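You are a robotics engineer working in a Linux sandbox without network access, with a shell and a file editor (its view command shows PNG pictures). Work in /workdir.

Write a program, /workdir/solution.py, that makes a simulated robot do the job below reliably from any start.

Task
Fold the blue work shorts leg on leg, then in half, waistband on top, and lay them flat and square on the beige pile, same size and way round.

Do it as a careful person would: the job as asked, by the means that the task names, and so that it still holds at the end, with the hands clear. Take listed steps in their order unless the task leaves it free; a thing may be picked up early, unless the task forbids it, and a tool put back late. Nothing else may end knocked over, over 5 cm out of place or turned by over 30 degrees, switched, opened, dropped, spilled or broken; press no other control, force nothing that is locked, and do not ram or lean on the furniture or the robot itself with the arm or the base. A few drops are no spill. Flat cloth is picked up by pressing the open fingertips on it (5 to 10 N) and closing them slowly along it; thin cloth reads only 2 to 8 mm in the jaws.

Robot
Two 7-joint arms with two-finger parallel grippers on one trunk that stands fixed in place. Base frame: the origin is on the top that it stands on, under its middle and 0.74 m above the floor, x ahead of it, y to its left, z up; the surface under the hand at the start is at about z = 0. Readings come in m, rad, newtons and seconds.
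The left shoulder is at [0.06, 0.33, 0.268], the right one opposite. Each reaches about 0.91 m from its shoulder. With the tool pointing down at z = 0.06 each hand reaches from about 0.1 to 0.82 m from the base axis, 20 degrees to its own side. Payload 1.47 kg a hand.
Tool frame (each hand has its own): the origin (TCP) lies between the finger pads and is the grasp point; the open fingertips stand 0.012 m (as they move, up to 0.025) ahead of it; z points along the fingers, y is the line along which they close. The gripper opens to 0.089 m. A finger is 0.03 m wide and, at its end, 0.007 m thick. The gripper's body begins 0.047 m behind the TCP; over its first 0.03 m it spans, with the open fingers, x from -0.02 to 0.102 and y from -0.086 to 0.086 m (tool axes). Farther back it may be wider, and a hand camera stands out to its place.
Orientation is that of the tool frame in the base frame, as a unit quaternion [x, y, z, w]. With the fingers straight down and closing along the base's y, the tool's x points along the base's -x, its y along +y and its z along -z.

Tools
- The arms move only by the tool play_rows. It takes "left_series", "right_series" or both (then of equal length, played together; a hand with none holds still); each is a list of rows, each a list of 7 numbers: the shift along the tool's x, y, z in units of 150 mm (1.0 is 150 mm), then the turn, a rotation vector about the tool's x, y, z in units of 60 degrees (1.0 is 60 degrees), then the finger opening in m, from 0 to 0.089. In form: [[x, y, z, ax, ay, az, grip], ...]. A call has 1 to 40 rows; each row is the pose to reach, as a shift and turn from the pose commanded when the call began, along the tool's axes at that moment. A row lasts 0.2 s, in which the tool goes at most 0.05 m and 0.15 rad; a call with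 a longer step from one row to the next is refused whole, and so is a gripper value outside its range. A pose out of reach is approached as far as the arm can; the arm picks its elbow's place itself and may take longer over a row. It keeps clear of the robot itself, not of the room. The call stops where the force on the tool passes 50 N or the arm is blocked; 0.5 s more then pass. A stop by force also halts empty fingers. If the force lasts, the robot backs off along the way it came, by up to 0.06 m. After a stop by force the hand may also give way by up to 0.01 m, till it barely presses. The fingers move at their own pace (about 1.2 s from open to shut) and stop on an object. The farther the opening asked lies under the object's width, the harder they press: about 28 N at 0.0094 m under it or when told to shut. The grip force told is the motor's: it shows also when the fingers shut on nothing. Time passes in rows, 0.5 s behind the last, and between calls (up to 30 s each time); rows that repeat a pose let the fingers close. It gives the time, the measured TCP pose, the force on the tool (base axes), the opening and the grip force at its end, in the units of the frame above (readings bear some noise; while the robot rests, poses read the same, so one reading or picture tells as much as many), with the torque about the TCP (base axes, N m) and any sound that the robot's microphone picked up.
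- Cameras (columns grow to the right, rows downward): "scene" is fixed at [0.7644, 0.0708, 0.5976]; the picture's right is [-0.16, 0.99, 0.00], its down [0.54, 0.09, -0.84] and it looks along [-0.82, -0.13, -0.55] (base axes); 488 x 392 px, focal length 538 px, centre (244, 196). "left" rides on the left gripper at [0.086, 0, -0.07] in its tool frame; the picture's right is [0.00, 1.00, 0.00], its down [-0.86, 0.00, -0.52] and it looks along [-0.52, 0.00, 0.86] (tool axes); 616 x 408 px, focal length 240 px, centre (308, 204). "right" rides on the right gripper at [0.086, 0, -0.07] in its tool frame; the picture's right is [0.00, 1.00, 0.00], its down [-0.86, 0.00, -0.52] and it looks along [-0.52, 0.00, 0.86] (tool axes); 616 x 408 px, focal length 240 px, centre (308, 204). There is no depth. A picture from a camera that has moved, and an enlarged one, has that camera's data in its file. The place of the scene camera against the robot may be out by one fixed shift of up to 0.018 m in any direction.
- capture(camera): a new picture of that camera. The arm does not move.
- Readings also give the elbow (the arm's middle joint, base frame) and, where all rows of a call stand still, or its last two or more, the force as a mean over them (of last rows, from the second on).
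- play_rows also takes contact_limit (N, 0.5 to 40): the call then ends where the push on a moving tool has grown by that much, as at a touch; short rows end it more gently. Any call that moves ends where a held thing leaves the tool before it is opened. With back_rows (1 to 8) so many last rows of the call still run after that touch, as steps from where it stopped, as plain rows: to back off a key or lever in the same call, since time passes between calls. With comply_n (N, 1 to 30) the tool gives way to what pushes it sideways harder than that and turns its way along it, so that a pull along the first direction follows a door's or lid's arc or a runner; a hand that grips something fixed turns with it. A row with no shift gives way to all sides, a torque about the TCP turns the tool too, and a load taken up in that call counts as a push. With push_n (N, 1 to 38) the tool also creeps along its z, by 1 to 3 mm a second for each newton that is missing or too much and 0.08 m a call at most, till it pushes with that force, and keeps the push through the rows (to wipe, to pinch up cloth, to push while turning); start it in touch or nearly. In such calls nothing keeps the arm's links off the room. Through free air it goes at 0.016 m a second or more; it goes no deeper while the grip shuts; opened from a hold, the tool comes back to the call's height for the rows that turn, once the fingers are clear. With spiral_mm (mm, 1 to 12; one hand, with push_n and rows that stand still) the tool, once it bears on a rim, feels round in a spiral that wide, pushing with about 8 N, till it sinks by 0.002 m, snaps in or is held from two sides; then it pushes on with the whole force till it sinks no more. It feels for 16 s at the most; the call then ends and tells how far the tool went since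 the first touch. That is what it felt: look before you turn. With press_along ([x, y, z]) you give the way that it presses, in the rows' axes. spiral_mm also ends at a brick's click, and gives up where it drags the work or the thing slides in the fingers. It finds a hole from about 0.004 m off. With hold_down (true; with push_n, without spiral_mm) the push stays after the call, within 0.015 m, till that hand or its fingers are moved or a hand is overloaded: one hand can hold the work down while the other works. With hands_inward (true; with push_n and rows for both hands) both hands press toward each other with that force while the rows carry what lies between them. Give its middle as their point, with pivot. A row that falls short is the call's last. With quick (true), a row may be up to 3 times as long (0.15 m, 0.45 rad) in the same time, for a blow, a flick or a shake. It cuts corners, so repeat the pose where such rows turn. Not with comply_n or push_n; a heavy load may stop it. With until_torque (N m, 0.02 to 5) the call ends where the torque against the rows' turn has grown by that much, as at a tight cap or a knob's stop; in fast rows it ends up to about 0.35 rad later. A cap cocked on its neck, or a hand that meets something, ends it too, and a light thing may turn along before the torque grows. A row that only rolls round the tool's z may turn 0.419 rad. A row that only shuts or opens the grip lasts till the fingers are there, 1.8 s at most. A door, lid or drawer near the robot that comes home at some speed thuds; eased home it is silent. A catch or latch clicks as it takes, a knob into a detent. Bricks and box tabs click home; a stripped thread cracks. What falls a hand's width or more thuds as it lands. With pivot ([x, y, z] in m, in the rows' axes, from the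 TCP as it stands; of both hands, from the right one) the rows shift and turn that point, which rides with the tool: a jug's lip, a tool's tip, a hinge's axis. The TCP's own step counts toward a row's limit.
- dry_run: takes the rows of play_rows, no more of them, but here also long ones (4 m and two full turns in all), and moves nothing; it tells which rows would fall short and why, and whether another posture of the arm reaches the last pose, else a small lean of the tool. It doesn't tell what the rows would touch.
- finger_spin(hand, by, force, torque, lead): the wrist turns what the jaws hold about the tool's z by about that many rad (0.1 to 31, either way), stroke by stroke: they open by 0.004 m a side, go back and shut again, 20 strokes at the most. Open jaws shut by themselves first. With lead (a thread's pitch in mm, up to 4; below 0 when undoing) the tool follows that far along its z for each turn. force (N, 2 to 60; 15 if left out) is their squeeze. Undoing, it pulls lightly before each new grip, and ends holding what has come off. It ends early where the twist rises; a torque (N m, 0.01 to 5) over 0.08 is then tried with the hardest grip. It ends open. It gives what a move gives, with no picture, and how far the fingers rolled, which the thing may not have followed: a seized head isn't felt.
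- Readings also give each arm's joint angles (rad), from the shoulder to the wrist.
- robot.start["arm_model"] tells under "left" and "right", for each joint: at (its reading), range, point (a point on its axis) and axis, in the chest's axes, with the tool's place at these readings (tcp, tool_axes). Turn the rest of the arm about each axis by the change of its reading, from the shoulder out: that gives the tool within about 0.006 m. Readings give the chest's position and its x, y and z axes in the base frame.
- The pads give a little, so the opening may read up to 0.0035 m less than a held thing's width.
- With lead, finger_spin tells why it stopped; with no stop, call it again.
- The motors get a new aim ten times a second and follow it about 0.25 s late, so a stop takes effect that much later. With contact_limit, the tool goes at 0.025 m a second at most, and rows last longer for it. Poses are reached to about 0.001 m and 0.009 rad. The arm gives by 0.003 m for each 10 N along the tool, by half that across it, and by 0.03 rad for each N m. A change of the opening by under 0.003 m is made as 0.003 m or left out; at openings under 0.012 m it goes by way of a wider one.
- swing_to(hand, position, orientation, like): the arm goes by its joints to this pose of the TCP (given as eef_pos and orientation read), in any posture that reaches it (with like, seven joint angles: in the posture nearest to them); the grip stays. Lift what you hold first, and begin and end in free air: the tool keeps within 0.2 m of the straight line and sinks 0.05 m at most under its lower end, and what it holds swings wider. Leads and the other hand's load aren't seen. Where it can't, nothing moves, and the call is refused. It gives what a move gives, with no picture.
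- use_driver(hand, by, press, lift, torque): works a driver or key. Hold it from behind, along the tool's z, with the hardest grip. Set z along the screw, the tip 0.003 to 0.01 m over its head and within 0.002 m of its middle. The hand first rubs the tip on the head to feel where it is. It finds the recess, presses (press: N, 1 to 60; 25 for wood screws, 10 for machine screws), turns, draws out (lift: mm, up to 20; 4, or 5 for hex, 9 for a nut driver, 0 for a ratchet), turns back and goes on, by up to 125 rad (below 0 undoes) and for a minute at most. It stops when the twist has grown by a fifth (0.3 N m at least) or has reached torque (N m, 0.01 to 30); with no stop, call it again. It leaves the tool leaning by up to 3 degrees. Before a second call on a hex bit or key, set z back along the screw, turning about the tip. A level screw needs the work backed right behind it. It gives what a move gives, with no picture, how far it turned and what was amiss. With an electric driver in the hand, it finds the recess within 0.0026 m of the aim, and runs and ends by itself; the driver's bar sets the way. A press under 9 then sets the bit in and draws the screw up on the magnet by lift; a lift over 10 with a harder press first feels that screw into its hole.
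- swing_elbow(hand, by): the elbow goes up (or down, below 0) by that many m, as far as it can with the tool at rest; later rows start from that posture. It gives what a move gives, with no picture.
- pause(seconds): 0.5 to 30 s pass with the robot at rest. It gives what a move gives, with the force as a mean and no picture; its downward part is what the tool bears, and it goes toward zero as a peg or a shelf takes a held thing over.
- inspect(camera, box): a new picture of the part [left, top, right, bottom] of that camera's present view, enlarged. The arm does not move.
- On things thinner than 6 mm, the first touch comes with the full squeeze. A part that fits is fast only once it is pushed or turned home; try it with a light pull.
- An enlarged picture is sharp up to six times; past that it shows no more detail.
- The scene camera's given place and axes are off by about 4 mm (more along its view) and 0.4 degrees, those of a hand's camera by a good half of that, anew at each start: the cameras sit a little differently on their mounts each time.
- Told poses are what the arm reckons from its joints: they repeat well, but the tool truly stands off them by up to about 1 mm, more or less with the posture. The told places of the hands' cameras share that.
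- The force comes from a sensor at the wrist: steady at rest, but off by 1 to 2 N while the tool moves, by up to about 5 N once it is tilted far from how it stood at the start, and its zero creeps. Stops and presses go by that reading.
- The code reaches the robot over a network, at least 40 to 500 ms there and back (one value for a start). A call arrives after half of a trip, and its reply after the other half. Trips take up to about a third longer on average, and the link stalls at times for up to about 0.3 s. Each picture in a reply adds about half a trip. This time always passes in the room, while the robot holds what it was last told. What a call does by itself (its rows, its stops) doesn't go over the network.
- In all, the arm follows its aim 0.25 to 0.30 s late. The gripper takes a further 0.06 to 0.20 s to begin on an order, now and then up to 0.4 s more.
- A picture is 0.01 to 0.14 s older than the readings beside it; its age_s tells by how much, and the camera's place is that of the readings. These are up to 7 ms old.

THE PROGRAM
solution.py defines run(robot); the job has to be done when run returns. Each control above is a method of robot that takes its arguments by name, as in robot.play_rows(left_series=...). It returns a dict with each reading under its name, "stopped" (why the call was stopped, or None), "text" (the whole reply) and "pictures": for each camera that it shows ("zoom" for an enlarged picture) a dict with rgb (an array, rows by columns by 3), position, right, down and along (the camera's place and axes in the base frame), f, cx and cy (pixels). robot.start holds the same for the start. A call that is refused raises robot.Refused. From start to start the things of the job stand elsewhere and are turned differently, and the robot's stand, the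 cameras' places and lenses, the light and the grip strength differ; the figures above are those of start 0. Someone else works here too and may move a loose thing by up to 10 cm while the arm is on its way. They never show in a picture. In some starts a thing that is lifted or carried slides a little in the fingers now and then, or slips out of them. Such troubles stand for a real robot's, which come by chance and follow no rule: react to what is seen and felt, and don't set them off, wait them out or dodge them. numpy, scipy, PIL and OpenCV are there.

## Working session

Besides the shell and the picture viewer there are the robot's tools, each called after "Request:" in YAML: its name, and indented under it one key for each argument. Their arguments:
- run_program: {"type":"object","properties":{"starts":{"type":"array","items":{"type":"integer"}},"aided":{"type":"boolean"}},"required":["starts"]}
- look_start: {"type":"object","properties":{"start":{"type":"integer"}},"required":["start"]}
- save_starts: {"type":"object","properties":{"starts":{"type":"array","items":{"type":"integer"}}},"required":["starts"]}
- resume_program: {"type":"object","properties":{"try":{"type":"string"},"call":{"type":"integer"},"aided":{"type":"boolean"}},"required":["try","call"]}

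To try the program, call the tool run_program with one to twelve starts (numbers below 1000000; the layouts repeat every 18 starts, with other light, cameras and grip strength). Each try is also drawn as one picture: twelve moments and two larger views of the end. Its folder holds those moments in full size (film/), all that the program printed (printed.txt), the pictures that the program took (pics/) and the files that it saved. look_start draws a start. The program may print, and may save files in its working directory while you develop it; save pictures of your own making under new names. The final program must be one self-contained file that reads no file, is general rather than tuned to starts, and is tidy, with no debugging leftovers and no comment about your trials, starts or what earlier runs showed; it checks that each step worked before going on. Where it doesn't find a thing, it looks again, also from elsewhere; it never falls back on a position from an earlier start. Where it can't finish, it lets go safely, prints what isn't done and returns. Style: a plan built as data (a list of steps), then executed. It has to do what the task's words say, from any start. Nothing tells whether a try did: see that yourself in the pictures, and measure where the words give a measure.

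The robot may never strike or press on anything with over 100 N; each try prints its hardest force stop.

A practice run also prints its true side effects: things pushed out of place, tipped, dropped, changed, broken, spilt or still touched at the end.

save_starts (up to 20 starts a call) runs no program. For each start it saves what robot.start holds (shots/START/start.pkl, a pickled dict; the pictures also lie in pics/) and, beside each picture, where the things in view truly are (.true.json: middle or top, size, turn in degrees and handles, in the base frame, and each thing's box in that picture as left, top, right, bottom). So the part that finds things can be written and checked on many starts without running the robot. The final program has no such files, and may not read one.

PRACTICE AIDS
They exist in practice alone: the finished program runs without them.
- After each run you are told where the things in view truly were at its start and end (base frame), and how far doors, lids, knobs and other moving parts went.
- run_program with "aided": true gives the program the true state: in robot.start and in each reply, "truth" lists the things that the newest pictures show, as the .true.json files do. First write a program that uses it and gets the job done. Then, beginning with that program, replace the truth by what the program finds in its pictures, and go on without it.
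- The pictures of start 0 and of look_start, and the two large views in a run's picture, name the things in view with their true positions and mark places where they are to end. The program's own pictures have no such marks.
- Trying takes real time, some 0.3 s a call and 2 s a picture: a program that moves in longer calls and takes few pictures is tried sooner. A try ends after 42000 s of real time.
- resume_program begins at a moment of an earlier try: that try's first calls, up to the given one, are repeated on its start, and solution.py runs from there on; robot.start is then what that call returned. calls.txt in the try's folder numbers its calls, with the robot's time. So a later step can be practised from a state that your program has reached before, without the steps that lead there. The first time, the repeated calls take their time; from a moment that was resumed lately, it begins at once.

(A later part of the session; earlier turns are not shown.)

View /tmp/m_left.png

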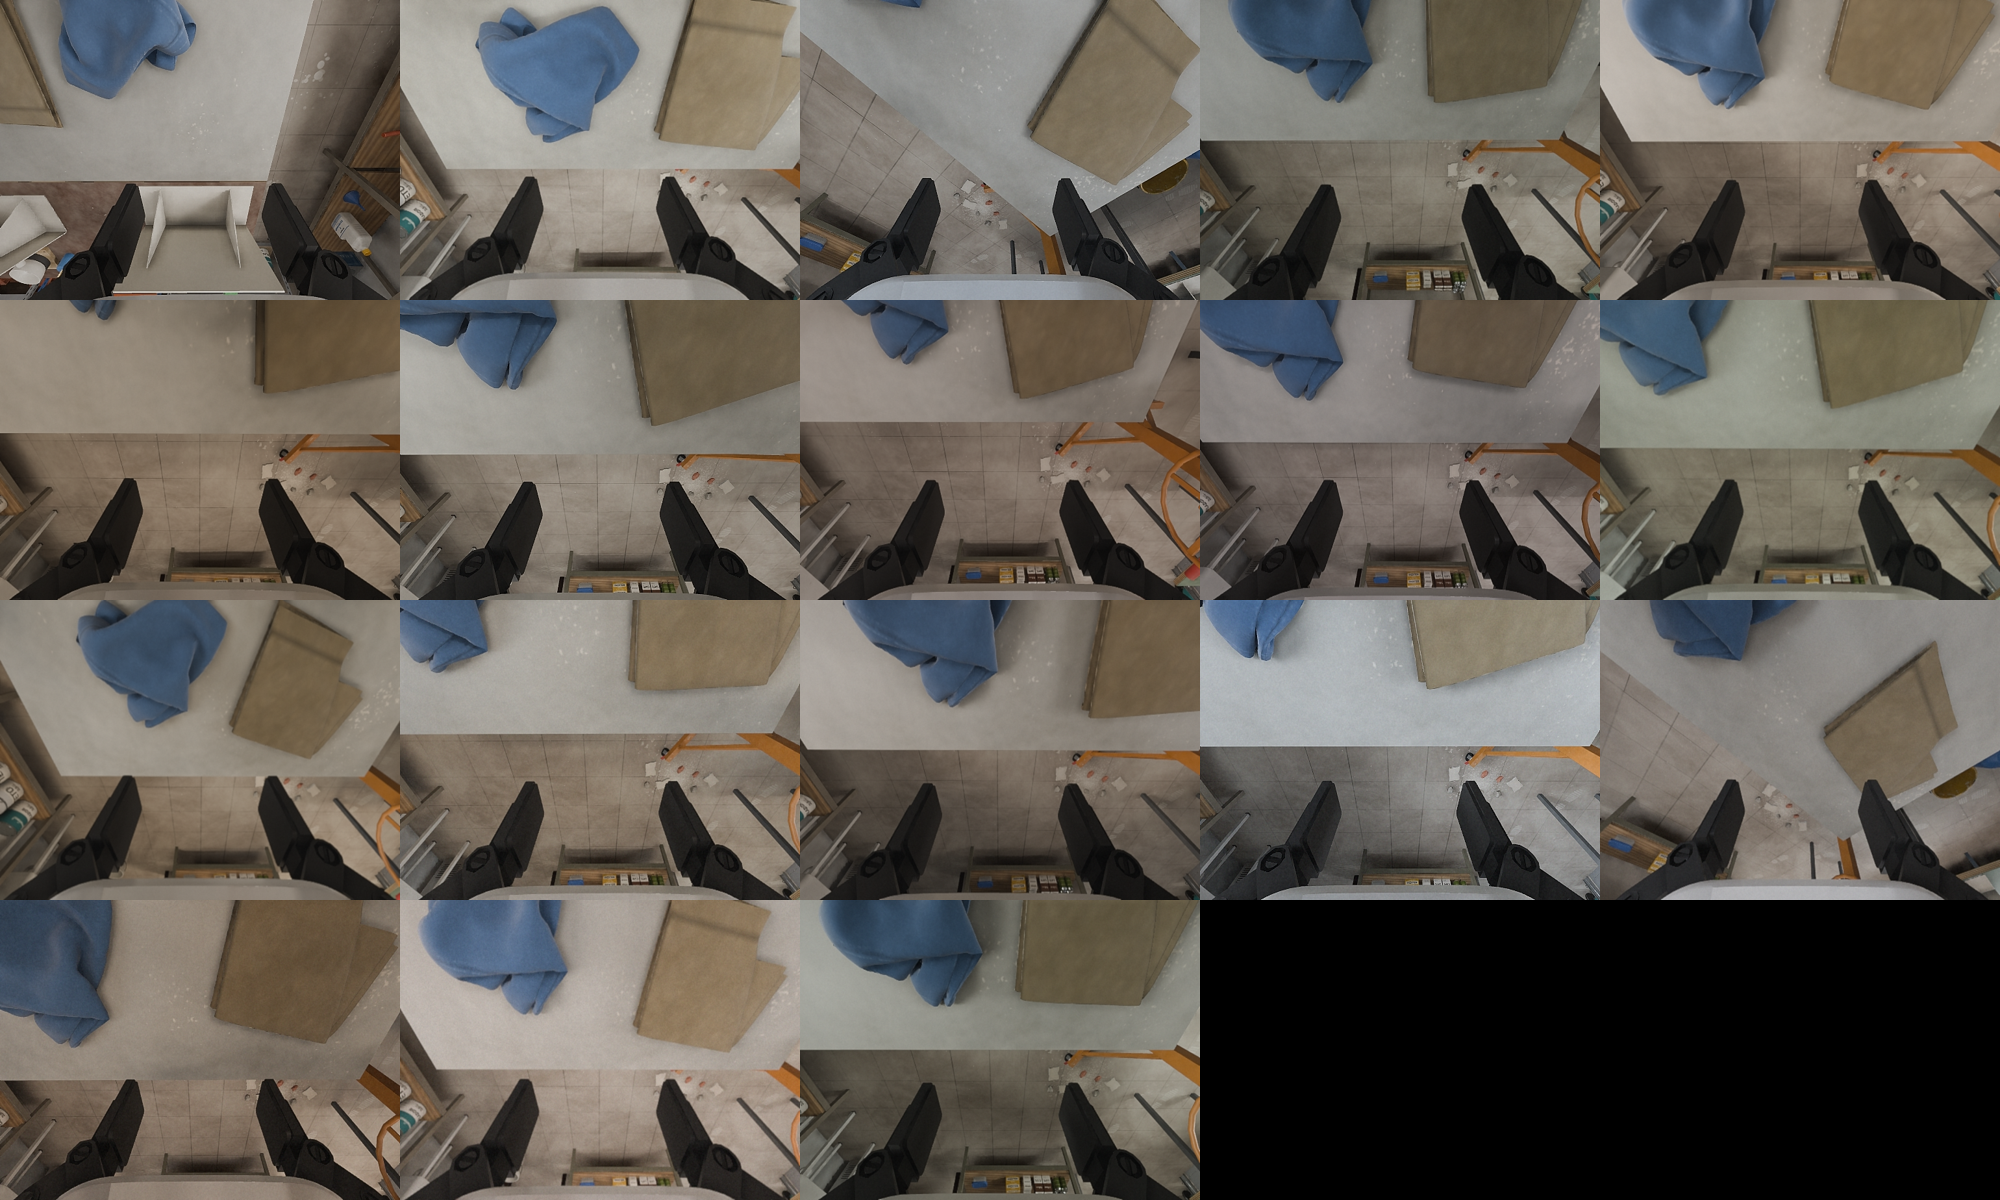

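```bash
mkdir -p /workdir/dev && cd /workdir && cat > dev/base.py <<'EOF'
import math, time, pickle
import numpy as np
import cv2
from scipy.spatial.transform import Rotation as Rot, Slerp

HANDS = ("left", "right")
OPEN = 0.089
DOWN = np.array([[-1.0, 0, 0], [0, 1, 0], [0, 0, -1]])

def rz(a): return Rot.from_rotvec([0, 0, a]).as_matrix()
def ry(a): return Rot.from_rotvec([0, a, 0]).as_matrix()
def rx(a): return Rot.from_rotvec([a, 0, 0]).as_matrix()
def down(yaw=0.0, pitch=0.0):
    """pitch>0: fingers lean back towards the camera side (camera looks more straight down)"""
    return rz(yaw) @ ry(pitch) @ DOWN

class Arms:
    def __init__(s, robot):
        s.robot = robot
        s.last = robot.start
        s.cmd = {}
        s.grip = {}
        for h in HANDS:
            s.cmd[h] = s.pose(h)
            w = s.last[h + "_width"]
            s.grip[h] = OPEN if w > 0.08 else (0.0 if w < 0.025 else w)
    def pose(s, h):
        return np.array(s.last[h + "_eef_pos"], float), Rot.from_quat(s.last[h + "_orientation"]).as_matrix()
    def row(s, h, p, R, g):
        p0, R0 = s.cmd[h]
        return [*map(float, R0.T @ (p - p0) / 0.15), *map(float, Rot.from_matrix(R0.T @ R).as_rotvec() / math.radians(60)), float(g)]
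    def play(s, paths, **kw):
        n = max(len(v) for v in paths.values())
        paths = {h: list(v) + [v[-1]] * (n - len(v)) for h, v in paths.items()}
        for i in range(0, n, 40):
            args = {h + "_series": [s.row(h, *w) for w in v[i:i + 40]] for h, v in paths.items()}
            t0 = time.time()
            s.last = s.robot.play_rows(**args, **kw)
            for h, v in paths.items():
                p, R, g = v[i:i + 40][-1]
                s.grip[h] = g
                s.cmd[h] = (np.array(p), R)
                pm, Rm = s.pose(h)
                if s.last["stopped"] or kw.get("push_n") or np.linalg.norm(pm - p) > 0.01:
                    s.cmd[h] = (pm, Rm)
            if s.last["stopped"]:
                print("stopped:", s.last["stopped"])
                break
        return s.last
    def line(s, goals, step=0.04, turn=0.13):
        n = 1
        for h, (p, R) in goals.items():
            p0, R0 = s.cmd[h]
            n = max(n, math.ceil(np.linalg.norm(np.array(p) - p0) / step), math.ceil(Rot.from_matrix(R0.T @ R).magnitude() / turn))
        out = {}
        for h, (p, R) in goals.items():
            p0, R0 = s.cmd[h]
            rv = Rot.from_matrix(R0.T @ R).as_rotvec()
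            out[h] = [(p0 + (np.array(p) - p0) * k / n, R0 @ Rot.from_rotvec(rv * k / n).as_matrix(), s.grip[h]) for k in range(1, n + 1)]
        return out
    def move(s, goals, step=0.04, **kw):
        return s.play(s.line(goals, step), **kw)

def project(pic, P):
    d = np.asarray(P, float) - np.array(pic["position"])
    z = d @ np.array(pic["along"])
    return np.stack([pic["cx"] + pic["f"] * (d @ np.array(pic["right"])) / z, pic["cy"] + pic["f"] * (d @ np.array(pic["down"])) / z], -1), z

def ortho(pic, z=0.0, x=(-0.1, 0.9), y=(-0.8, 0.8), res=0.001):
    """top view: x up, y left"""
    X, Y = np.meshgrid(np.arange(x[1], x[0], -res), np.arange(y[1], y[0], -res), indexing="ij")
    uv, d = project(pic, np.stack([X, Y, np.full_like(X, z)], -1))
    uv[d < 0.02] = -99
    return cv2.remap(np.asarray(pic["rgb"]), (uv[..., 0] - .5).astype(np.float32), (uv[..., 1] - .5).astype(np.float32), cv2.INTER_LINEAR)

def save(name, rgb):
    cv2.imwrite(name, np.ascontiguousarray(rgb[..., ::-1]))
EOF
cat > solution.py <<'EOF'
import sys, os
sys.path.insert(0, "/workdir/dev")
from base import *
def run(robot):
    print(os.getcwd(), os.listdir("."))
    a = Arms(robot)
    print(robot.start.get("truth"))
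    t0 = time.time()
    r = a.move({"left": ([0.40, 0.22, 0.50], down(0, 0.54)), "right": ([0.40, -0.22, 0.50], down(0, 0.54))})
    print(time.time() - t0, r["text"], list(r["pictures"]), r.keys())
    for h in HANDS:
        r = robot.capture(camera=h)
        print(time.time() - t0, r["text"])
        pic = r["pictures"][h]
        save(f"o_{h}.png", ortho(pic))
        pickle.dump(pic, open(f"p_{h}.pkl", "wb"))
    for t in robot.start["truth"]:
        h = "left" if t["centre"][1] > 0 else "right"
        if t["centre"][2] < 0.01: continue
        pic = pickle.load(open(f"p_{h}.pkl", "rb"))
        (u, v), _ = project(pic, t["centre"])
        r = robot.inspect(camera=h, box=[int(u - 100), int(v - 90), int(u + 100), int(v + 90)])
        print(time.time() - t0, r["text"], {k: (v if k != "rgb" else v.shape) for k, v in r["pictures"]["zoom"].items()})
EOF
```

```text
(no output)
```

Request:
run_program:
  starts: [3]
  aided: true

```text
start 3: the program ran to its end; ended at 4 s after 5 calls; force stops 0; side effects: none; picture: runs/003_start3/film.png
truly, at the start (base frame, m): blue work shorts middle [0.342, -0.21, 0.027], its own corners (two of the hem, then the upper outer ends) [[0.296, -0.174, 0.002], [0.308, -0.298, 0.001], [0.302, -0.241, 0.013], [0.253, -0.213, 0.001]], the middle of its top edge [0.323, -0.351, 0.034], 24% lying open; folded beige work shorts middle [0.342, 0.203, 0.024], turned 98.0 degrees; folded beige work shorts middle [0.349, 0.2, 0.008], turned 96.0 degrees
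truly, at the end (base frame, m): blue work shorts middle [0.342, -0.21, 0.027], its own corners (two of the hem, then the upper outer ends) [[0.296, -0.174, 0.002], [0.308, -0.298, 0.001], [0.302, -0.241, 0.013], [0.253, -0.213, 0.001]], the middle of its top edge [0.323, -0.351, 0.034], 24% lying open
 -0.298, 0.001], [0.302, -0.241, 0.013], [0.253, -0.213, 0.001]], 'lies_open': 0.24, 'neck': [0.323, -0.351, 0.034]}, {'name': 'folded beige work shorts', 'centre': [0.342, 0.203, 0.024], 'size': [0.317, 0.278, 0.016], 'yaw': 98.0, 'tilt': 0, 'foot_top_z': [0.016, 0.032]}, {'name': 'folded beige work shorts', 'centre': [0.349, 0.2, 0.008], 'size': [0.317, 0.278, 0.016], 'yaw': 96.0, 'tilt': 0, 'foot_top_z': [-0.003, 0.018]}]
5.731233358383179 t: 2.8
left_eef_pos: [0.4, 0.2203, 0.5001]
left_orientation: [0.0, 0.964, -0.001, -0.267]
left_wrist_force: [0.0, 0.4, -0.1]
left_wrist_torque: [-0.04, 0.0, 0.02]
left_width: 0.089
left_grip_force: 0.1
left_joint angles: [0.25, 0.305, -0.068, 0.82, 0.202, 2.539, -2.826]
left_elbow: [0.195, 0.299, 0.5321]
right_eef_pos: [0.4001, -0.2197, 0.5002]
right_orientation: [0.0, 0.964, -0.001, -0.267]
right_wrist_force: [0.1, 0.2, 0.0]
right_wrist_torque: [-0.01, 0.01, -0.01]
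right_width: 0.089
right_grip_force: 0.1
right_joint angles: [-2.307, -0.539, 1.836, 0.742, 0.567, 2.684, 3.039]
right_elbow: [0.2071, -0.2438, 0.512]
left joints allow a turn about the tool's z of: [0.175, -6.109]
right joints allow a turn about the tool's z of: [0.0, -6.283]
chest position: [0.0, 0.0002, 0.268]
chest axes: [[1.0, 0.0, -0.0001], [0.0, 1.0, 0.0], [0.0001, 0.0, 1.0]] [] dict_keys(['stopped', 'text', 't', 'left_eef_pos', 'left_orientation', 'left_wrist_force', 'left_wrist_torque', 'left_width', 'left_grip_force', 'left_joint angles', 'left_elbow', 'right_eef_pos', 'right_orientation', 'right_wrist_force', 'right_wrist_torque', 'right_width', 'right_grip_force', 'right_joint angles', 'right_elbow', "left joints allow a turn about the tool's z of", "right joints allow a turn about the tool's z of", 'chest position', 'chest axes', 'truth', 'pictures'])
7.055854558944702 taken
9.062862873077393 taken
10.728790521621704 2.27 times; it has an f, cx and cy of its own {'position': array([ 0.3635, -0.2201,  0.6045]), 'right': array([-1.9e-03,  1.0e+00, -1.0e-04]), 'down': array([ 1.0e+00,  1.9e-03, -1.0e-04]), 'along': array([-1.e-04, -1.e-04, -1.e+00]), 'f': 544.3, 'cx': 298.9, 'cy': 224.4, 'age_s': 0.072, 'rgb': (408, 616, 3)}
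11.830448865890503 2.27 times; it has an f, cx and cy of its own {'position': array([0.3626, 0.2203, 0.6036]), 'right': array([-0.0016,  1.    , -0.0014]), 'down': array([ 1.0e+00,  1.6e-03, -5.0e-04]), 'along': array([-5.0e-04, -1.4e-03, -1.0e+00]), 'f': 544.3, 'cx': 323.9, 'cy': 224.4, 'age_s': 0.065, 'rgb': (408, 616, 3)}
```

```bash
cd /workdir; ls -R runs/003_start3; head -c 600 runs/003_start3/printed.txt; cat runs/003_start3/calls.txt; ls
```

```text
runs/003_start3:
calls.txt
film
film.png
o_left.png
o_right.png
p_left.pkl
p_right.pkl
pics
printed.txt
solution.py

runs/003_start3/film:
00_0s.png
01_0s.png
02_0s.png
03_0s.png
04_0s.png
05_0s.png
06_4s.png
07_4s.png
08_4s.png
09_4s.png
10_4s.png
11_4s.png

runs/003_start3/pics:
000_left.json
000_left.png
000_right.json
000_right.png
000_scene.json
000_scene.png
002_left.json
002_left.png
003_right.json
003_right.png
004_zoom.json
004_zoom.png
005_zoom.json
005_zoom.png
/workdir/runs/003_start3 ['.link', 'solution.py', 'printed.txt', 'pics']
[{'name': 'blue work shorts', 'centre': [0.342, -0.21, 0.027], 'corners': [[0.496, -0.183, 0.014], [0.228, -0.053, 0.006], [0.186, -0.148, 0.002], [0.346, -0.36, 0.02]], 'top_z': 0.086, 'own_corners': [[0.296, -0.174, 0.002], [0.308, -0.298, 0.001], [0.302, -0.241, 0.013], [0.253, -0.213, 0.001]], 'lies_open': 0.24, 'neck': [0.323, -0.351, 0.034]}, {'name': 'folded beige work shorts', 'centre': [0.342, 0.203, 0.024], 'size': [0.317, 0.278, 0.016], 'yaw': 98.0, 'tilt': 0, 'foot_top_z': [0.016, 0.032]}, {'name': 'folded bei1 2.8 s play_rows
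2 2.9 s capture
3 3.2 s capture
4 3.4 s inspect
5 3.5 s inspect
dev
pics
runs
shots
solution.py
start0
```

View /workdir/runs/003_start3/film.png

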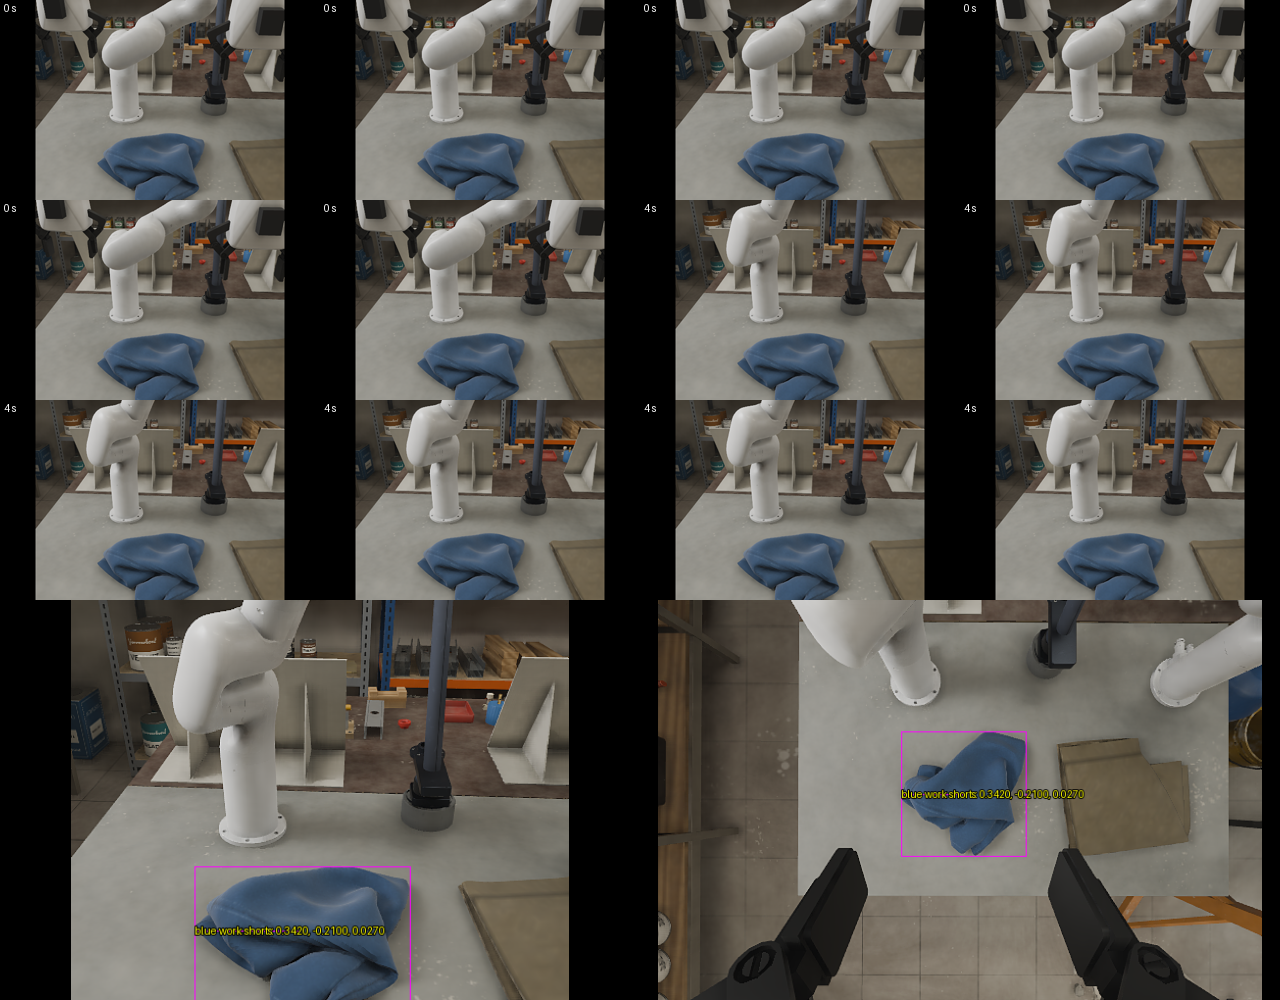

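```bash
cd /workdir; python3 -c "
import cv2,numpy as np
a=[cv2.resize(cv2.imread(f'runs/003_start3/pics/00{i}_zoom.png')[:,70:550],None,fx=2,fy=2,interpolation=cv2.INTER_CUBIC) for i in (4,5)]
cv2.imwrite('/tmp/a.png',np.clip(np.hstack(a)*1.6,0,255).astype('uint8'))"
```

```text
(no output)
```

View /tmp/a.png

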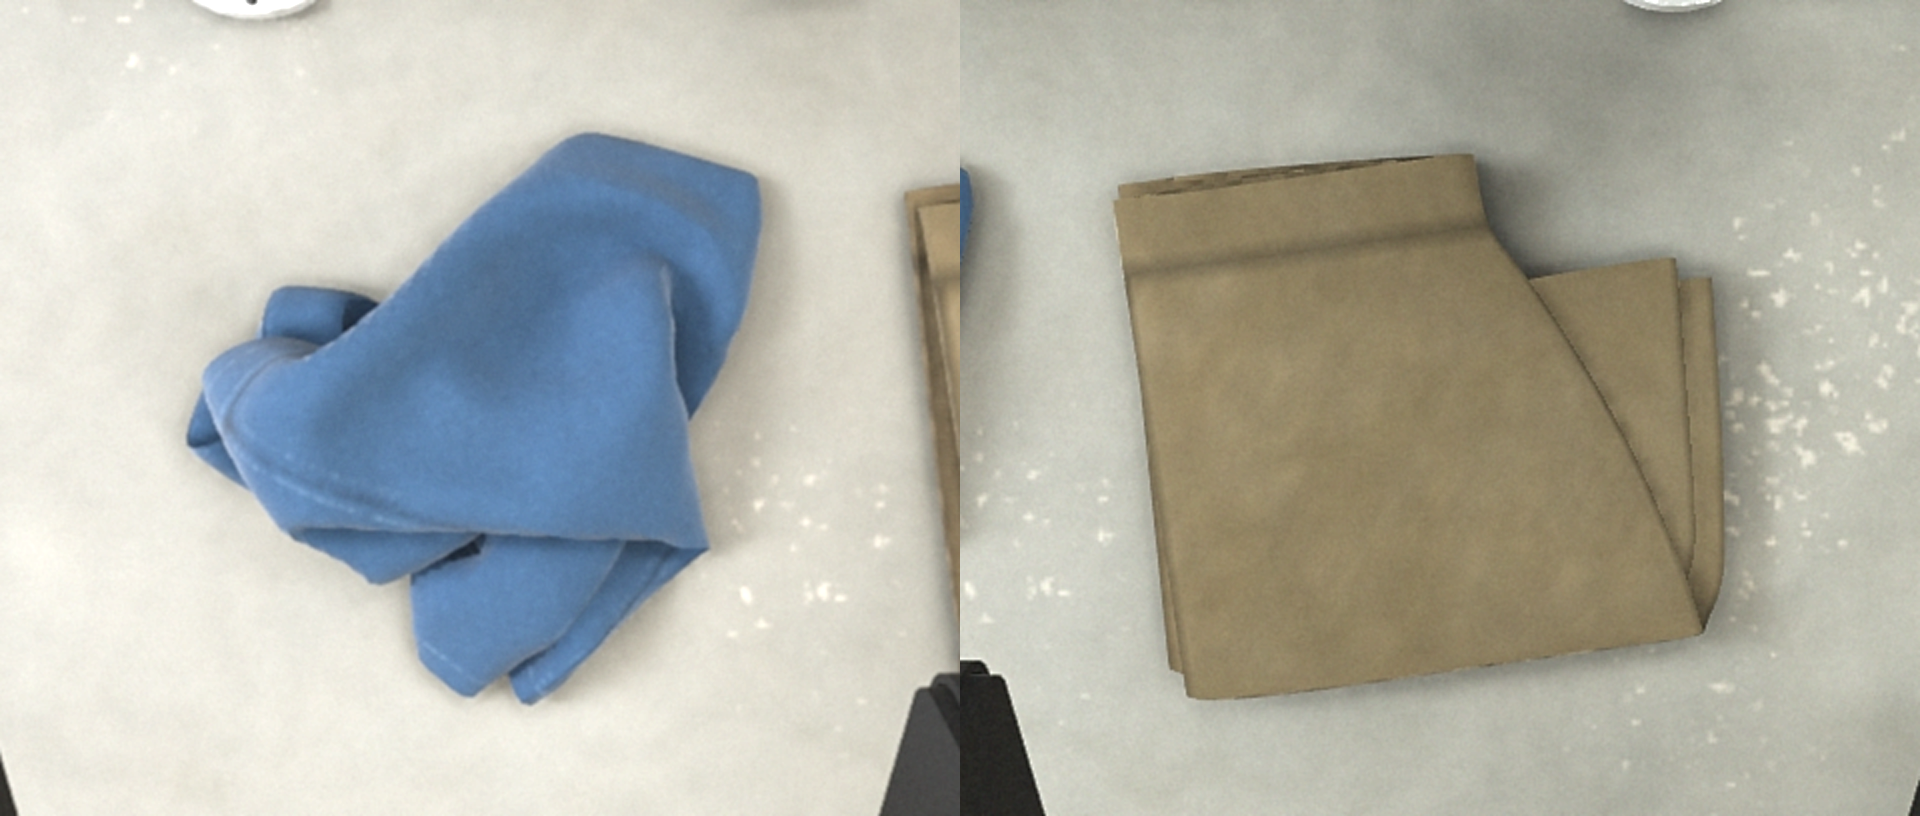

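```bash
cd /workdir && cat >> dev/base.py <<'EOF'

def tr(a, tag=""):
    r = a.last
    for t in r.get("truth") or []:
        if "blue" in t["name"]:
            print(tag, "t", r["t"], "own", t["own_corners"], "neck", t["neck"], "open", t["lies_open"], "top", t["top_z"], {k: v for k, v in t.items() if k not in ("own_corners", "neck", "lies_open", "top_z", "name", "box", "corners")})
def rd(a, h, tag=""):
    r = a.last
    print(tag, h, "t", r["t"], "p", r[h + "_eef_pos"], "F", r[h + "_wrist_force"], "w", r[h + "_width"], "gf", r[h + "_grip_force"], "q", r[h + "_joint angles"], r["stopped"])
def cap(a, cam):
    a.last = a.robot.capture(camera=cam)
    return a.last["pictures"][cam]
def look_at(p, target, up=(0, 0, 1)):
    """tool pose R such that the camera looks at target"""
    pass
EOF
cat > solution.py <<'EOF'
import sys, os
sys.path.insert(0, "/workdir/dev")
from base import *
def run(robot):
    a = Arms(robot)
    t0 = time.time()
    h = "right"
    P = np.array([0.335, -0.335, 0.0])
    R = down(-math.pi/2)
    a.move({"right": (P + [0, 0, 0.15], R), "left": ([0.40, 0.22, 0.35], down(0))}); rd(a, h); print(time.time() - t0)
    cap(a, h)
    a.move({h: (P + [0, 0, 0.05], R)}); rd(a, h)
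    a.move({h: (P + [0, 0, 0.0], R)}, step=0.005, contact_limit=5); rd(a, h); print(a.last["text"]); print(time.time() - t0)
    cap(a, h)
    p, R = a.cmd[h]
    a.play({h: [(p, R, g) for g in np.linspace(0.08, 0, 12)] + [(p, R, 0)] * 2}, push_n=6); rd(a, h); print(a.last["text"]); print(time.time() - t0)
    cap(a, h); cap(a, "scene")
    a.move({h: (P + [0, 0, 0.25], R)}); rd(a, h); print(time.time() - t0)
    cap(a, h); cap(a, "scene"); tr(a)
    a.move({h: (P + [0.1, 0.1, 0.55], R)}); rd(a, h); print(time.time() - t0)
    cap(a, h); cap(a, "scene"); tr(a); cap(a, "left")
    a.last = robot.pause(seconds=2); rd(a, h); print(time.time() - t0)
    cap(a, "scene"); tr(a)
EOF
cat > dev/mont.py <<'EOF'
import sys, glob, cv2, numpy as np, os
# usage: mont.py run_dir_glob pattern [cols] [width]
d = sorted(glob.glob(f"/workdir/runs/{sys.argv[1]}*"))[-1]
pat = sys.argv[2] if len(sys.argv) > 2 else "pics/*.png"
fs = [f for f in sorted(glob.glob(d + "/" + pat)) if not os.path.basename(f).startswith("000_")]
cols = int(sys.argv[3]) if len(sys.argv) > 3 else 4
W = int(sys.argv[4]) if len(sys.argv) > 4 else 480
if len(sys.argv) > 5:
    a, b = sys.argv[5].split(":"); fs = fs[int(a) if a else None:int(b) if b else None]
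ims = [cv2.imread(f) for f in fs]
H = int(max(W * i.shape[0] / i.shape[1] for i in ims))
M = np.zeros((H * ((len(ims) + cols - 1) // cols), W * cols, 3), np.uint8)
for k, (f, i) in enumerate(zip(fs, ims)):
    i = cv2.resize(i, (W, int(W * i.shape[0] / i.shape[1])), interpolation=cv2.INTER_AREA)
    i = np.clip(i * 1.25, 0, 255).astype(np.uint8)
    cv2.putText(i, os.path.basename(f)[:-4], (4, 16), 0, 0.55, (0, 255, 255), 2)
    M[k // cols * H:k // cols * H + i.shape[0], k % cols * W:(k % cols + 1) * W] = i
cv2.imwrite("/tmp/m.png", M); print(d, len(fs))
EOF
```

```text
(no output)
```

Request:
run_program:
  starts: [3]
  aided: true

```text
start 3: the program crashed; ended at 9 s after 11 calls; force stops 0; side effects: none; picture: runs/004_start3/film.png
truly, at the start (base frame, m): blue work shorts middle [0.342, -0.21, 0.027], its own corners (two of the hem, then the upper outer ends) [[0.296, -0.174, 0.002], [0.308, -0.298, 0.001], [0.302, -0.241, 0.013], [0.253, -0.213, 0.001]], the middle of its top edge [0.323, -0.351, 0.034], 24% lying open; folded beige work shorts middle [0.342, 0.203, 0.024], turned 98.0 degrees; folded beige work shorts middle [0.349, 0.2, 0.008], turned 96.0 degrees
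truly, at the end (base frame, m): blue work shorts middle [0.342, -0.21, 0.027], its own corners (two of the hem, then the upper outer ends) [[0.296, -0.174, 0.002], [0.308, -0.298, 0.001], [0.302, -0.241, 0.013], [0.253, -0.213, 0.001]], the middle of its top edge [0.323, -0.351, 0.034], 24% lying open; folded beige work shorts middle [0.342, 0.203, 0.024], turned 98.0 degrees; folded beige work shorts middle [0.349, 0.2, 0.008], turned 96.0 degrees
.0, 0.01, -0.01]
right_width: 0.089
right_grip_force: 0.0
right_joint angles: [-1.929, -2.025, 0.801, 2.541, 1.173, 2.367, 3.06]
right_elbow: [0.193, -0.0819, 0.1729]
right hand out of reach, approached as far as the arm can: row 1 (row 1: joint 2, 7 at its end (1 is at the shoulder); short by 0.003 m and 0.0 rad)
right joints allow a turn about the tool's z of: [0.0, -6.283]
chest position: [-0.0001, 0.0002, 0.268]
chest axes: [[1.0, 0.0, 0.0], [0.0, 1.0, 0.0], [0.0, 0.0, 1.0]]
9.98618483543396
 right t 7.1 p [0.3376, -0.3489, 0.1871] F [-0.2, 0.1, 0.1] w 0.0576 gf 0.1 q [-1.927, -2.026, 0.817, 2.55, 1.185, 2.367, 3.058] None
t: 7.1
left_eef_pos: [0.4097, 0.1839, 0.3509]
left_orientation: [0.0, 1.0, 0.0, 0.0]
left_wrist_force: [0.0, -0.1, 0.2]
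left_mean force: [0.14, -0.14, 0.23]
left_wrist_torque: [0.02, 0.01, 0.0]
left_width: 0.089
left_grip_force: 0.0
left_joint angles: [0.475, -0.333, -0.065, 2.025, -0.021, 1.45, -2.726]
left_elbow: [0.0199, 0.3539, 0.5622]
right_eef_pos: [0.3376, -0.3489, 0.1871]
right_orientation: [0.577, 0.817, 0.003, -0.004]
right_wrist_force: [-0.2, 0.1, 0.1]
right_mean force: [-0.05, 0.03, 0.1]
right_wrist_torque: [-0.01, -0.02, -0.01]
right_width: 0.0576
right_grip_force: 0.1
right_joint angles: [-1.927, -2.026, 0.817, 2.55, 1.185, 2.367, 3.058]
right_elbow: [0.193, -0.0819, 0.1709]
right hand out of reach, approached as far as the arm can: row 4 (row 4: joint 2, 7 at its end (1 is at the shoulder); short by 0.0 m and 0.0 rad)
right joints allow a turn about the tool's z of: [0.0, -6.283]
chest position: [-0.0001, 0.0002, 0.268]
chest axes: [[1.0, 0.0, 0.0], [0.0, 1.0, 0.0], [0.0, 0.0, 1.0]]
15.356494426727295
 right t 8.9 p [0.3353, -0.3331, 0.2497] F [0.2, 0.0, 0.2] w 0.0 gf 20.4 q [-1.965, -1.868, 0.668, 2.403, 1.018, 2.374, 3.044] None
21.284839868545532
Traceback (most recent call last):
  File "solution.py", line 19, in run
    cap(a, h); cap(a, "scene"); tr(a)
                                ~~^^^
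  File "/workdir/dev/base.py", line 83, in tr
    print(tag, "t", r["t"], "own", t["own_corners"], "neck", t["neck"], "open", t["lies_open"], "top", t["top_z"], {k: v for k, v in t.items() if k not in ("own_corners", "neck", "lies_open", "top_z", "name", "box", "corners")})
                    ~^^^^^
KeyError: 't'
```

```bash
cd /workdir; python3 dev/mont.py 004; grep -v -E "^(left|chest)" runs/004*/printed.txt
```

```text
/workdir/runs/004_start3 6
 right t 2.9 p [0.3387, -0.3466, 0.1937] F [0.1, -0.2, 0.2] w 0.089 gf 0.1 q [-1.934, -2.018, 0.796, 2.532, 1.169, 2.37, 3.06] None
5.516026735305786
 right t 3.9 p [0.3384, -0.3465, 0.1925] F [0.1, -0.1, 0.2] w 0.089 gf 0.1 q [-1.93, -2.023, 0.798, 2.536, 1.173, 2.368, 3.061] None
 right t 4.7 p [0.3374, -0.3475, 0.1912] F [0.0, 0.0, 0.2] w 0.089 gf 0.0 q [-1.929, -2.025, 0.801, 2.541, 1.173, 2.367, 3.06] None
t: 4.7
right_eef_pos: [0.3374, -0.3475, 0.1912]
right_orientation: [0.577, 0.817, -0.001, -0.001]
right_wrist_force: [0.0, 0.0, 0.2]
right_wrist_torque: [0.0, 0.01, -0.01]
right_width: 0.089
right_grip_force: 0.0
right_joint angles: [-1.929, -2.025, 0.801, 2.541, 1.173, 2.367, 3.06]
right_elbow: [0.193, -0.0819, 0.1729]
right hand out of reach, approached as far as the arm can: row 1 (row 1: joint 2, 7 at its end (1 is at the shoulder); short by 0.003 m and 0.0 rad)
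right joints allow a turn about the tool's z of: [0.0, -6.283]
9.98618483543396
 right t 7.1 p [0.3376, -0.3489, 0.1871] F [-0.2, 0.1, 0.1] w 0.0576 gf 0.1 q [-1.927, -2.026, 0.817, 2.55, 1.185, 2.367, 3.058] None
t: 7.1
right_eef_pos: [0.3376, -0.3489, 0.1871]
right_orientation: [0.577, 0.817, 0.003, -0.004]
right_wrist_force: [-0.2, 0.1, 0.1]
right_mean force: [-0.05, 0.03, 0.1]
right_wrist_torque: [-0.01, -0.02, -0.01]
right_width: 0.0576
right_grip_force: 0.1
right_joint angles: [-1.927, -2.026, 0.817, 2.55, 1.185, 2.367, 3.058]
right_elbow: [0.193, -0.0819, 0.1709]
right hand out of reach, approached as far as the arm can: row 4 (row 4: joint 2, 7 at its end (1 is at the shoulder); short by 0.0 m and 0.0 rad)
right joints allow a turn about the tool's z of: [0.0, -6.283]
15.356494426727295
 right t 8.9 p [0.3353, -0.3331, 0.2497] F [0.2, 0.0, 0.2] w 0.0 gf 20.4 q [-1.965, -1.868, 0.668, 2.403, 1.018, 2.374, 3.044] None
21.284839868545532
Traceback (most recent call last):
  File "solution.py", line 19, in run
    cap(a, h); cap(a, "scene"); tr(a)
                                ~~^^^
  File "/workdir/dev/base.py", line 83, in tr
    print(tag, "t", r["t"], "own", t["own_corners"], "neck", t["neck"], "open", t["lies_open"], "top", t["top_z"], {k: v for k, v in t.items() if k not in ("own_corners", "neck", "lies_open", "top_z", "name", "box", "corners")})
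                    ~^^^^^
KeyError: 't'
```

View /tmp/m.png

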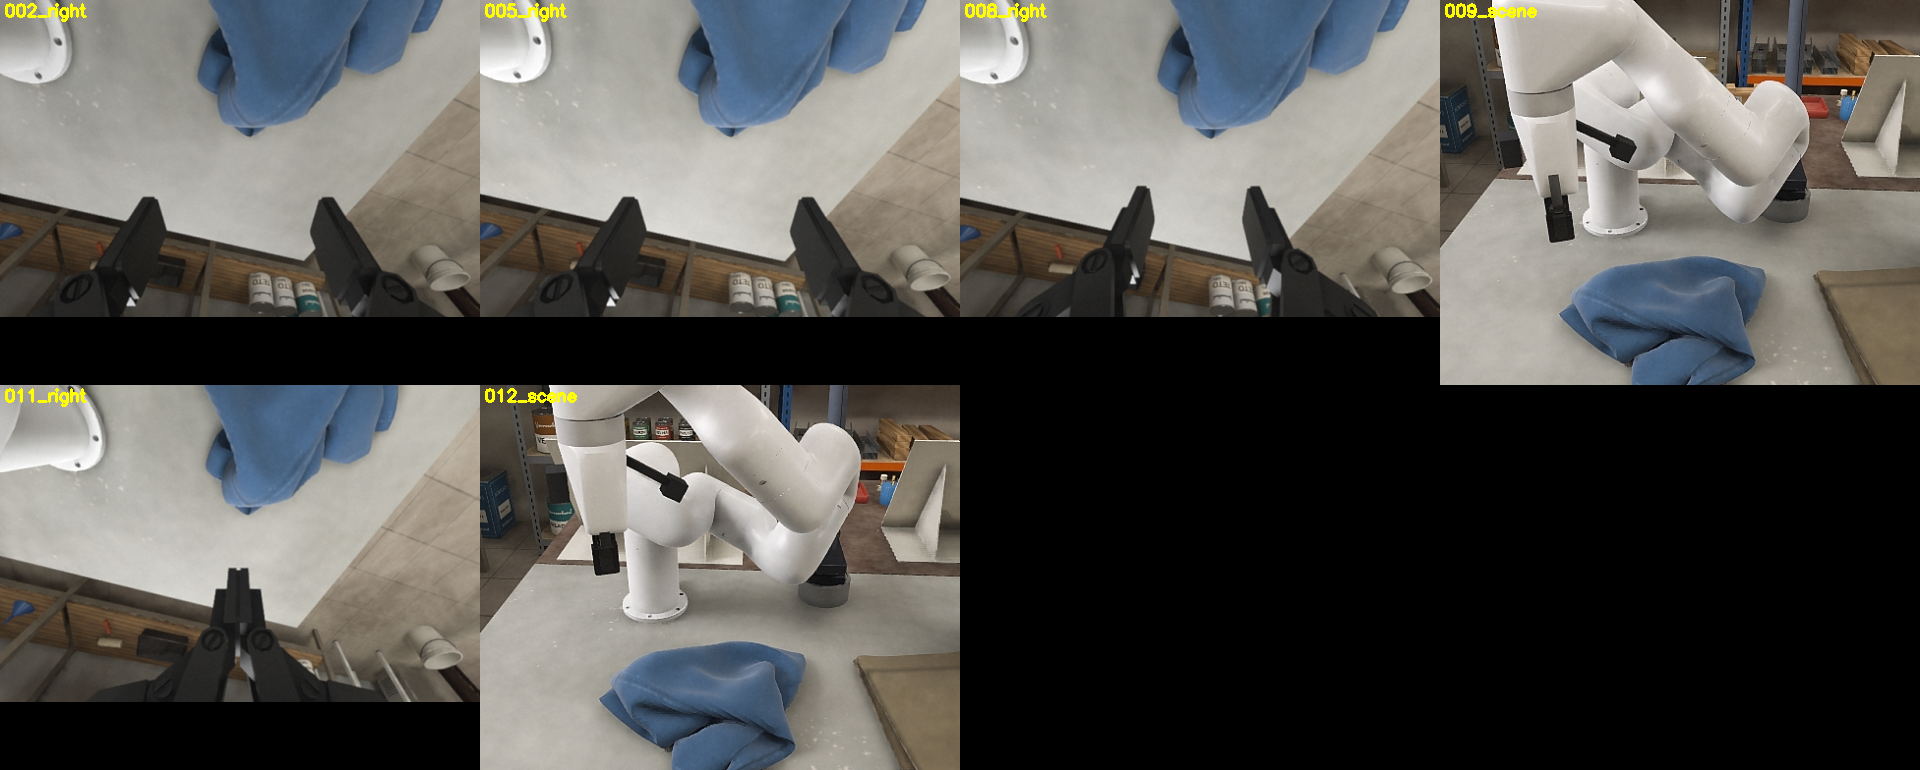

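```bash
cd /workdir; python3 -c "
import pickle,numpy as np
np.set_printoptions(precision=4,suppress=True,linewidth=200)
from scipy.spatial.transform import Rotation as Rot
for i in range(18):
    d=pickle.load(open(f'shots/{i}/start.pkl','rb'))
    print(i,d['left_joint angles'],d['right_joint angles'])
d=pickle.load(open(f'shots/0/start.pkl','rb'))
for h in ('left','right'):
    m=d['arm_model'][h]
    P=np.array(m['point']);A=np.array(m['axis']);t=np.array(m['tcp']);T=np.array(m['tool_axes']).T
    for j in range(7):
        R=Rot.from_rotvec(-m['at'][j]*A[j]/np.linalg.norm(A[j])).as_matrix()
        P[j+1:]=(P[j+1:]-P[j])@R.T+P[j];A[j+1:]=A[j+1:]@R.T;t=R@(t-P[j])+P[j];T=R@T
    print(h);print(np.c_[P,A]);print(t,T)
"
```

```text
0 [1.07, -0.454, -0.4, 2.079, -0.171, 1.485, -2.419] [1.042, -0.454, -0.384, 2.117, -0.169, 1.452, -2.431]
1 [0.567, -0.182, 0.117, 1.963, 0.021, 1.358, -2.463] [1.332, -0.674, -0.813, 2.271, -0.48, 1.393, -2.409]
2 [0.435, -0.01, 0.14, 1.946, 0.0, 1.208, -2.569] [1.084, -0.688, -0.644, 2.283, -0.394, 1.449, -2.532]
3 [0.628, 0.195, 0.093, 1.429, -0.017, 1.52, -2.423] [-1.531, -1.044, 0.712, 2.171, 0.623, 1.829, 2.201]
4 [0.546, 0.175, 0.171, 1.477, -0.03, 1.492, -2.424] [-1.059, -0.532, 0.635, 2.203, 0.311, 1.391, 2.59]
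5 [0.33, 0.375, 0.368, 1.491, -0.136, 1.302, -2.429] [-1.1, -0.414, 0.485, 2.135, 0.192, 1.382, 2.454]
6 [0.656, 0.438, 0.134, 1.436, -0.059, 1.271, -2.344] [-1.141, -0.351, 0.675, 2.15, 0.227, 1.276, 2.578]
7 [0.548, 0.176, 0.168, 1.447, -0.03, 1.522, -2.426] [-1.189, -0.314, 0.771, 2.169, 0.23, 1.21, 2.613]
8 [0.553, 0.227, 0.211, 1.436, -0.047, 1.482, -2.379] [-0.949, -0.51, 0.283, 2.185, 0.14, 1.447, 2.424]
9 [0.445, 0.192, 0.302, 1.592, -0.058, 1.368, -2.388] [-1.246, -0.417, 0.724, 1.946, 0.272, 1.517, 2.56]
10 [0.744, -0.115, 0.187, 1.77, 0.021, 1.485, -2.215] [-1.016, -0.527, 0.38, 2.339, 0.197, 1.304, 2.407]
11 [0.536, 0.208, 0.216, 1.595, -0.045, 1.342, -2.384] [-0.935, -0.702, 0.496, 2.264, 0.312, 1.52, 2.58]
12 [0.424, 0.126, 0.269, 1.672, -0.035, 1.347, -2.443] [-1.012, -0.41, 0.38, 2.103, 0.15, 1.422, 2.459]
13 [0.401, 0.265, 0.305, 1.602, -0.082, 1.286, -2.424] [-0.993, -0.536, 0.37, 2.101, 0.185, 1.546, 2.466]
14 [0.826, -0.255, -0.157, 2.101, -0.042, 1.293, -2.454] [1.11, -0.689, -0.452, 2.213, -0.283, 1.569, -2.389]
15 [0.757, 0.075, 0.099, 1.808, -0.007, 1.258, -2.283] [-1.047, -0.534, 0.4, 2.114, 0.199, 1.527, 2.435]
16 [0.843, -0.272, -0.175, 2.025, -0.049, 1.384, -2.459] [1.248, -0.885, -0.675, 2.206, -0.508, 1.682, -2.424]
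17 [0.599, 0.19, 0.133, 1.58, -0.026, 1.374, -2.407] [-1.292, -0.356, 0.738, 2.189, 0.253, 1.234, 2.471]
left
[[ 0.06    0.33    0.      0.      0.     -1.    ]
 [ 0.06    0.33    0.      0.      1.      0.    ]
 [ 0.0601  0.33    0.293  -0.0001  0.     -1.    ]
 [ 0.1125  0.33    0.293   0.      1.      0.0001]
 [ 0.035   0.3299  0.6355 -0.0002  0.0002 -1.    ]
 [ 0.035   0.3299  0.6355  0.      1.      0.0001]
 [-0.041   0.33    0.7325 -0.0002 -0.     -1.    ]]
[-0.0409  0.3299  0.8823] [[-1.      0.0001  0.0002]
 [-0.0001 -1.      0.    ]
 [ 0.0002  0.      1.    ]]
right
[[ 0.06   -0.33    0.      0.      0.      1.    ]
 [ 0.06   -0.33    0.      0.0001  1.      0.    ]
 [ 0.06   -0.33    0.293  -0.     -0.      1.    ]
 [ 0.1125 -0.33    0.293  -0.      1.     -0.    ]
 [ 0.035  -0.3301  0.6355  0.     -0.0001  1.    ]
 [ 0.035  -0.3301  0.6355 -0.      1.      0.    ]
 [-0.041  -0.33    0.7325  0.0001  0.      1.    ]]
[-0.041  -0.3301  0.8823] [[-1.     -0.      0.0001]
 [ 0.     -1.      0.    ]
 [ 0.0001  0.      1.    ]]
```

```bash
cd /workdir && python3 - <<'EOF'
s=open('dev/base.py').read()
s=s.replace('''def cap(a, cam):
    a.last = a.robot.capture(camera=cam)
    return a.last["pictures"][cam]''','''def cap(a, cam):
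    r = a.robot.capture(camera=cam)
    a.truth = r.get("truth")
    return r["pictures"][cam]''')
s=s.replace('''for t in r.get("truth") or []:''','''for t in a.truth or []:''')
s=s.replace('''        s.cmd = {}
''','''        s.cmd = {}
        s.truth = robot.start.get("truth")
        s.chain = {h: Chain(robot.start, h) for h in HANDS}
''')
s=s.replace('''class Arms:''','''class Chain:
    def __init__(s, start, h):
        m = start["arm_model"][h]
        s.at = np.array(m["at"]); s.range = np.array(m["range"])
        s.point = np.array(m["point"]) + start["chest position"]
        s.axis = np.array(m["axis"]); s.axis /= np.linalg.norm(s.axis, axis=1)[:, None]
        s.tcp = np.array(m["tcp"]) + start["chest position"]
        s.tool = Rot.from_matrix(np.array(m["tool_axes"]).T).as_matrix()
        s.side = 1 if h == "left" else -1
    def fk(s, q):
        Rs = Rot.from_rotvec(s.axis * (q - s.at)[:, None]).as_matrix()
        R, t = np.eye(3), np.zeros(3)
        P, A = [], []
        for j in range(7):
            P.append(R @ s.point[j] + t); A.append(R @ s.axis[j])
            t = R @ (s.point[j] - Rs[j] @ s.point[j]) + t
            R = R @ Rs[j]
        return R @ s.tcp + t, R @ s.tool, np.array(P), np.array(A)
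    def solve(s, p, R, q):
        q = np.array(q, float)
        for it in range(60):
            pe, Re, P, A = s.fk(q)
            e = np.r_[p - pe, 0.3 * Rot.from_matrix(R @ Re.T).as_rotvec()]
            J = np.r_[np.cross(A, pe - P).T, 0.3 * A.T]
            Ji = J.T @ np.linalg.inv(J @ J.T + 1e-4 * np.eye(6))
            pull = np.zeros(7); pull[2] = -q[2]
            pull += 3 * (np.clip(q, s.range[:, 0] + 0.4, s.range[:, 1] - 0.4) - q)
            dq = Ji @ e + (np.eye(7) - Ji @ J) @ pull * (0.5 if it < 45 else 0)
            q = np.clip(q + dq * min(1, 0.4 / max(abs(dq).max(), 1e-9)), s.range[:, 0] + 0.05, s.range[:, 1] - 0.05)
            if abs(dq).max() < 2e-3 and np.linalg.norm(e) < 1e-3: break
        return q, np.linalg.norm(e)
    def posture(s, p, R):
        p = np.array(p, float)
        w = p - 0.2 * R[:, 2] - s.point[0]
        q1 = -s.side * math.atan2(w[1], w[0])
        best = None
        for q5, q6, q7 in ((0, 1.3, 0), (0, 1.3, 2), (0, 1.3, -2), (1.5, 1.2, 1.5), (1.5, 1.2, -1.5), (-1.5, 1.2, 1.5), (-1.5, 1.2, -1.5), (0, -0.8, 0), (0, -0.8, 2), (0, -0.8, -2)):
            q, e = s.solve(p, R, [q1, 0, 0, 1.6, q5, q6, q7])
            cost = 1000 * max(e - 0.002, 0) + abs(q[2]) + 0.3 * abs(q[4]) + 0.2 * abs(q[6]) + 0.5 * abs(q[0] - q1) + 0.5 * max(0.3 - q[5], 0)
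            if best is None or cost < best[0]: best = (cost, q, e)
            if cost < 0.6: break
        return best[1], best[2]

class Arms:''')
s=s.replace('''    def move(s,''','''    def swing(s, h, p, R):
        q, e = s.chain[h].posture(p, R)
        s.last = s.robot.swing_to(hand=h, position=[float(v) for v in p], orientation=[float(v) for v in Rot.from_matrix(R).as_quat()], like=[float(v) for v in q])
        s.cmd[h] = (np.array(p, float), R) if np.linalg.norm(s.pose(h)[0] - p) < 0.01 else s.pose(h)
        print("swing", h, q.round(2), round(e, 4), s.last[h + "_joint angles"], s.last["stopped"])
    def move(s,''')
open('dev/base.py','w').write(s)
EOF
cat > solution.py <<'EOF'
import sys, os
sys.path.insert(0, "/workdir/dev")
from base import *
def run(robot):
    a = Arms(robot)
    t0 = time.time()
    h = "right"
    P = np.array([0.335, -0.335, 0.0])
    R = down(-math.pi/2)
    a.swing("left", [0.45, 0.3, 0.4], down(math.pi))
    a.swing("right", [0.4, -0.33, 0.3], down(-math.pi))
    a.move({"right": (P + [0, 0, 0.15], R)}); rd(a, h); print(time.time() - t0)
    a.move({h: (P + [0, 0, 0.05], R)}); rd(a, h)
    a.move({h: (P + [0, 0, 0.0], R)}, step=0.005, contact_limit=5); rd(a, h); print(a.last["text"]); print(time.time() - t0)
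    cap(a, h)
    p, R = a.cmd[h]
    a.play({h: [(p, R, g) for g in np.linspace(0.08, 0, 12)] + [(p, R, 0)] * 2}, push_n=6); rd(a, h); print(a.last["text"]); print(time.time() - t0)
    cap(a, h); cap(a, "scene")
    a.move({h: (P + [0, 0, 0.25], R)}); rd(a, h); print(time.time() - t0)
    cap(a, h); cap(a, "scene"); tr(a)
    a.move({h: (P + [0.1, 0.1, 0.55], R), "left": ([0.45, 0.3, 0.3], down(-math.pi/2 , -0.9))}); rd(a, h); print(time.time() - t0)
    cap(a, h); cap(a, "scene"); tr(a); cap(a, "left")
    a.last = robot.pause(seconds=2); rd(a, h); print(time.time() - t0)
    cap(a, "scene"); tr(a)
EOF
```

```text
(no output)
```

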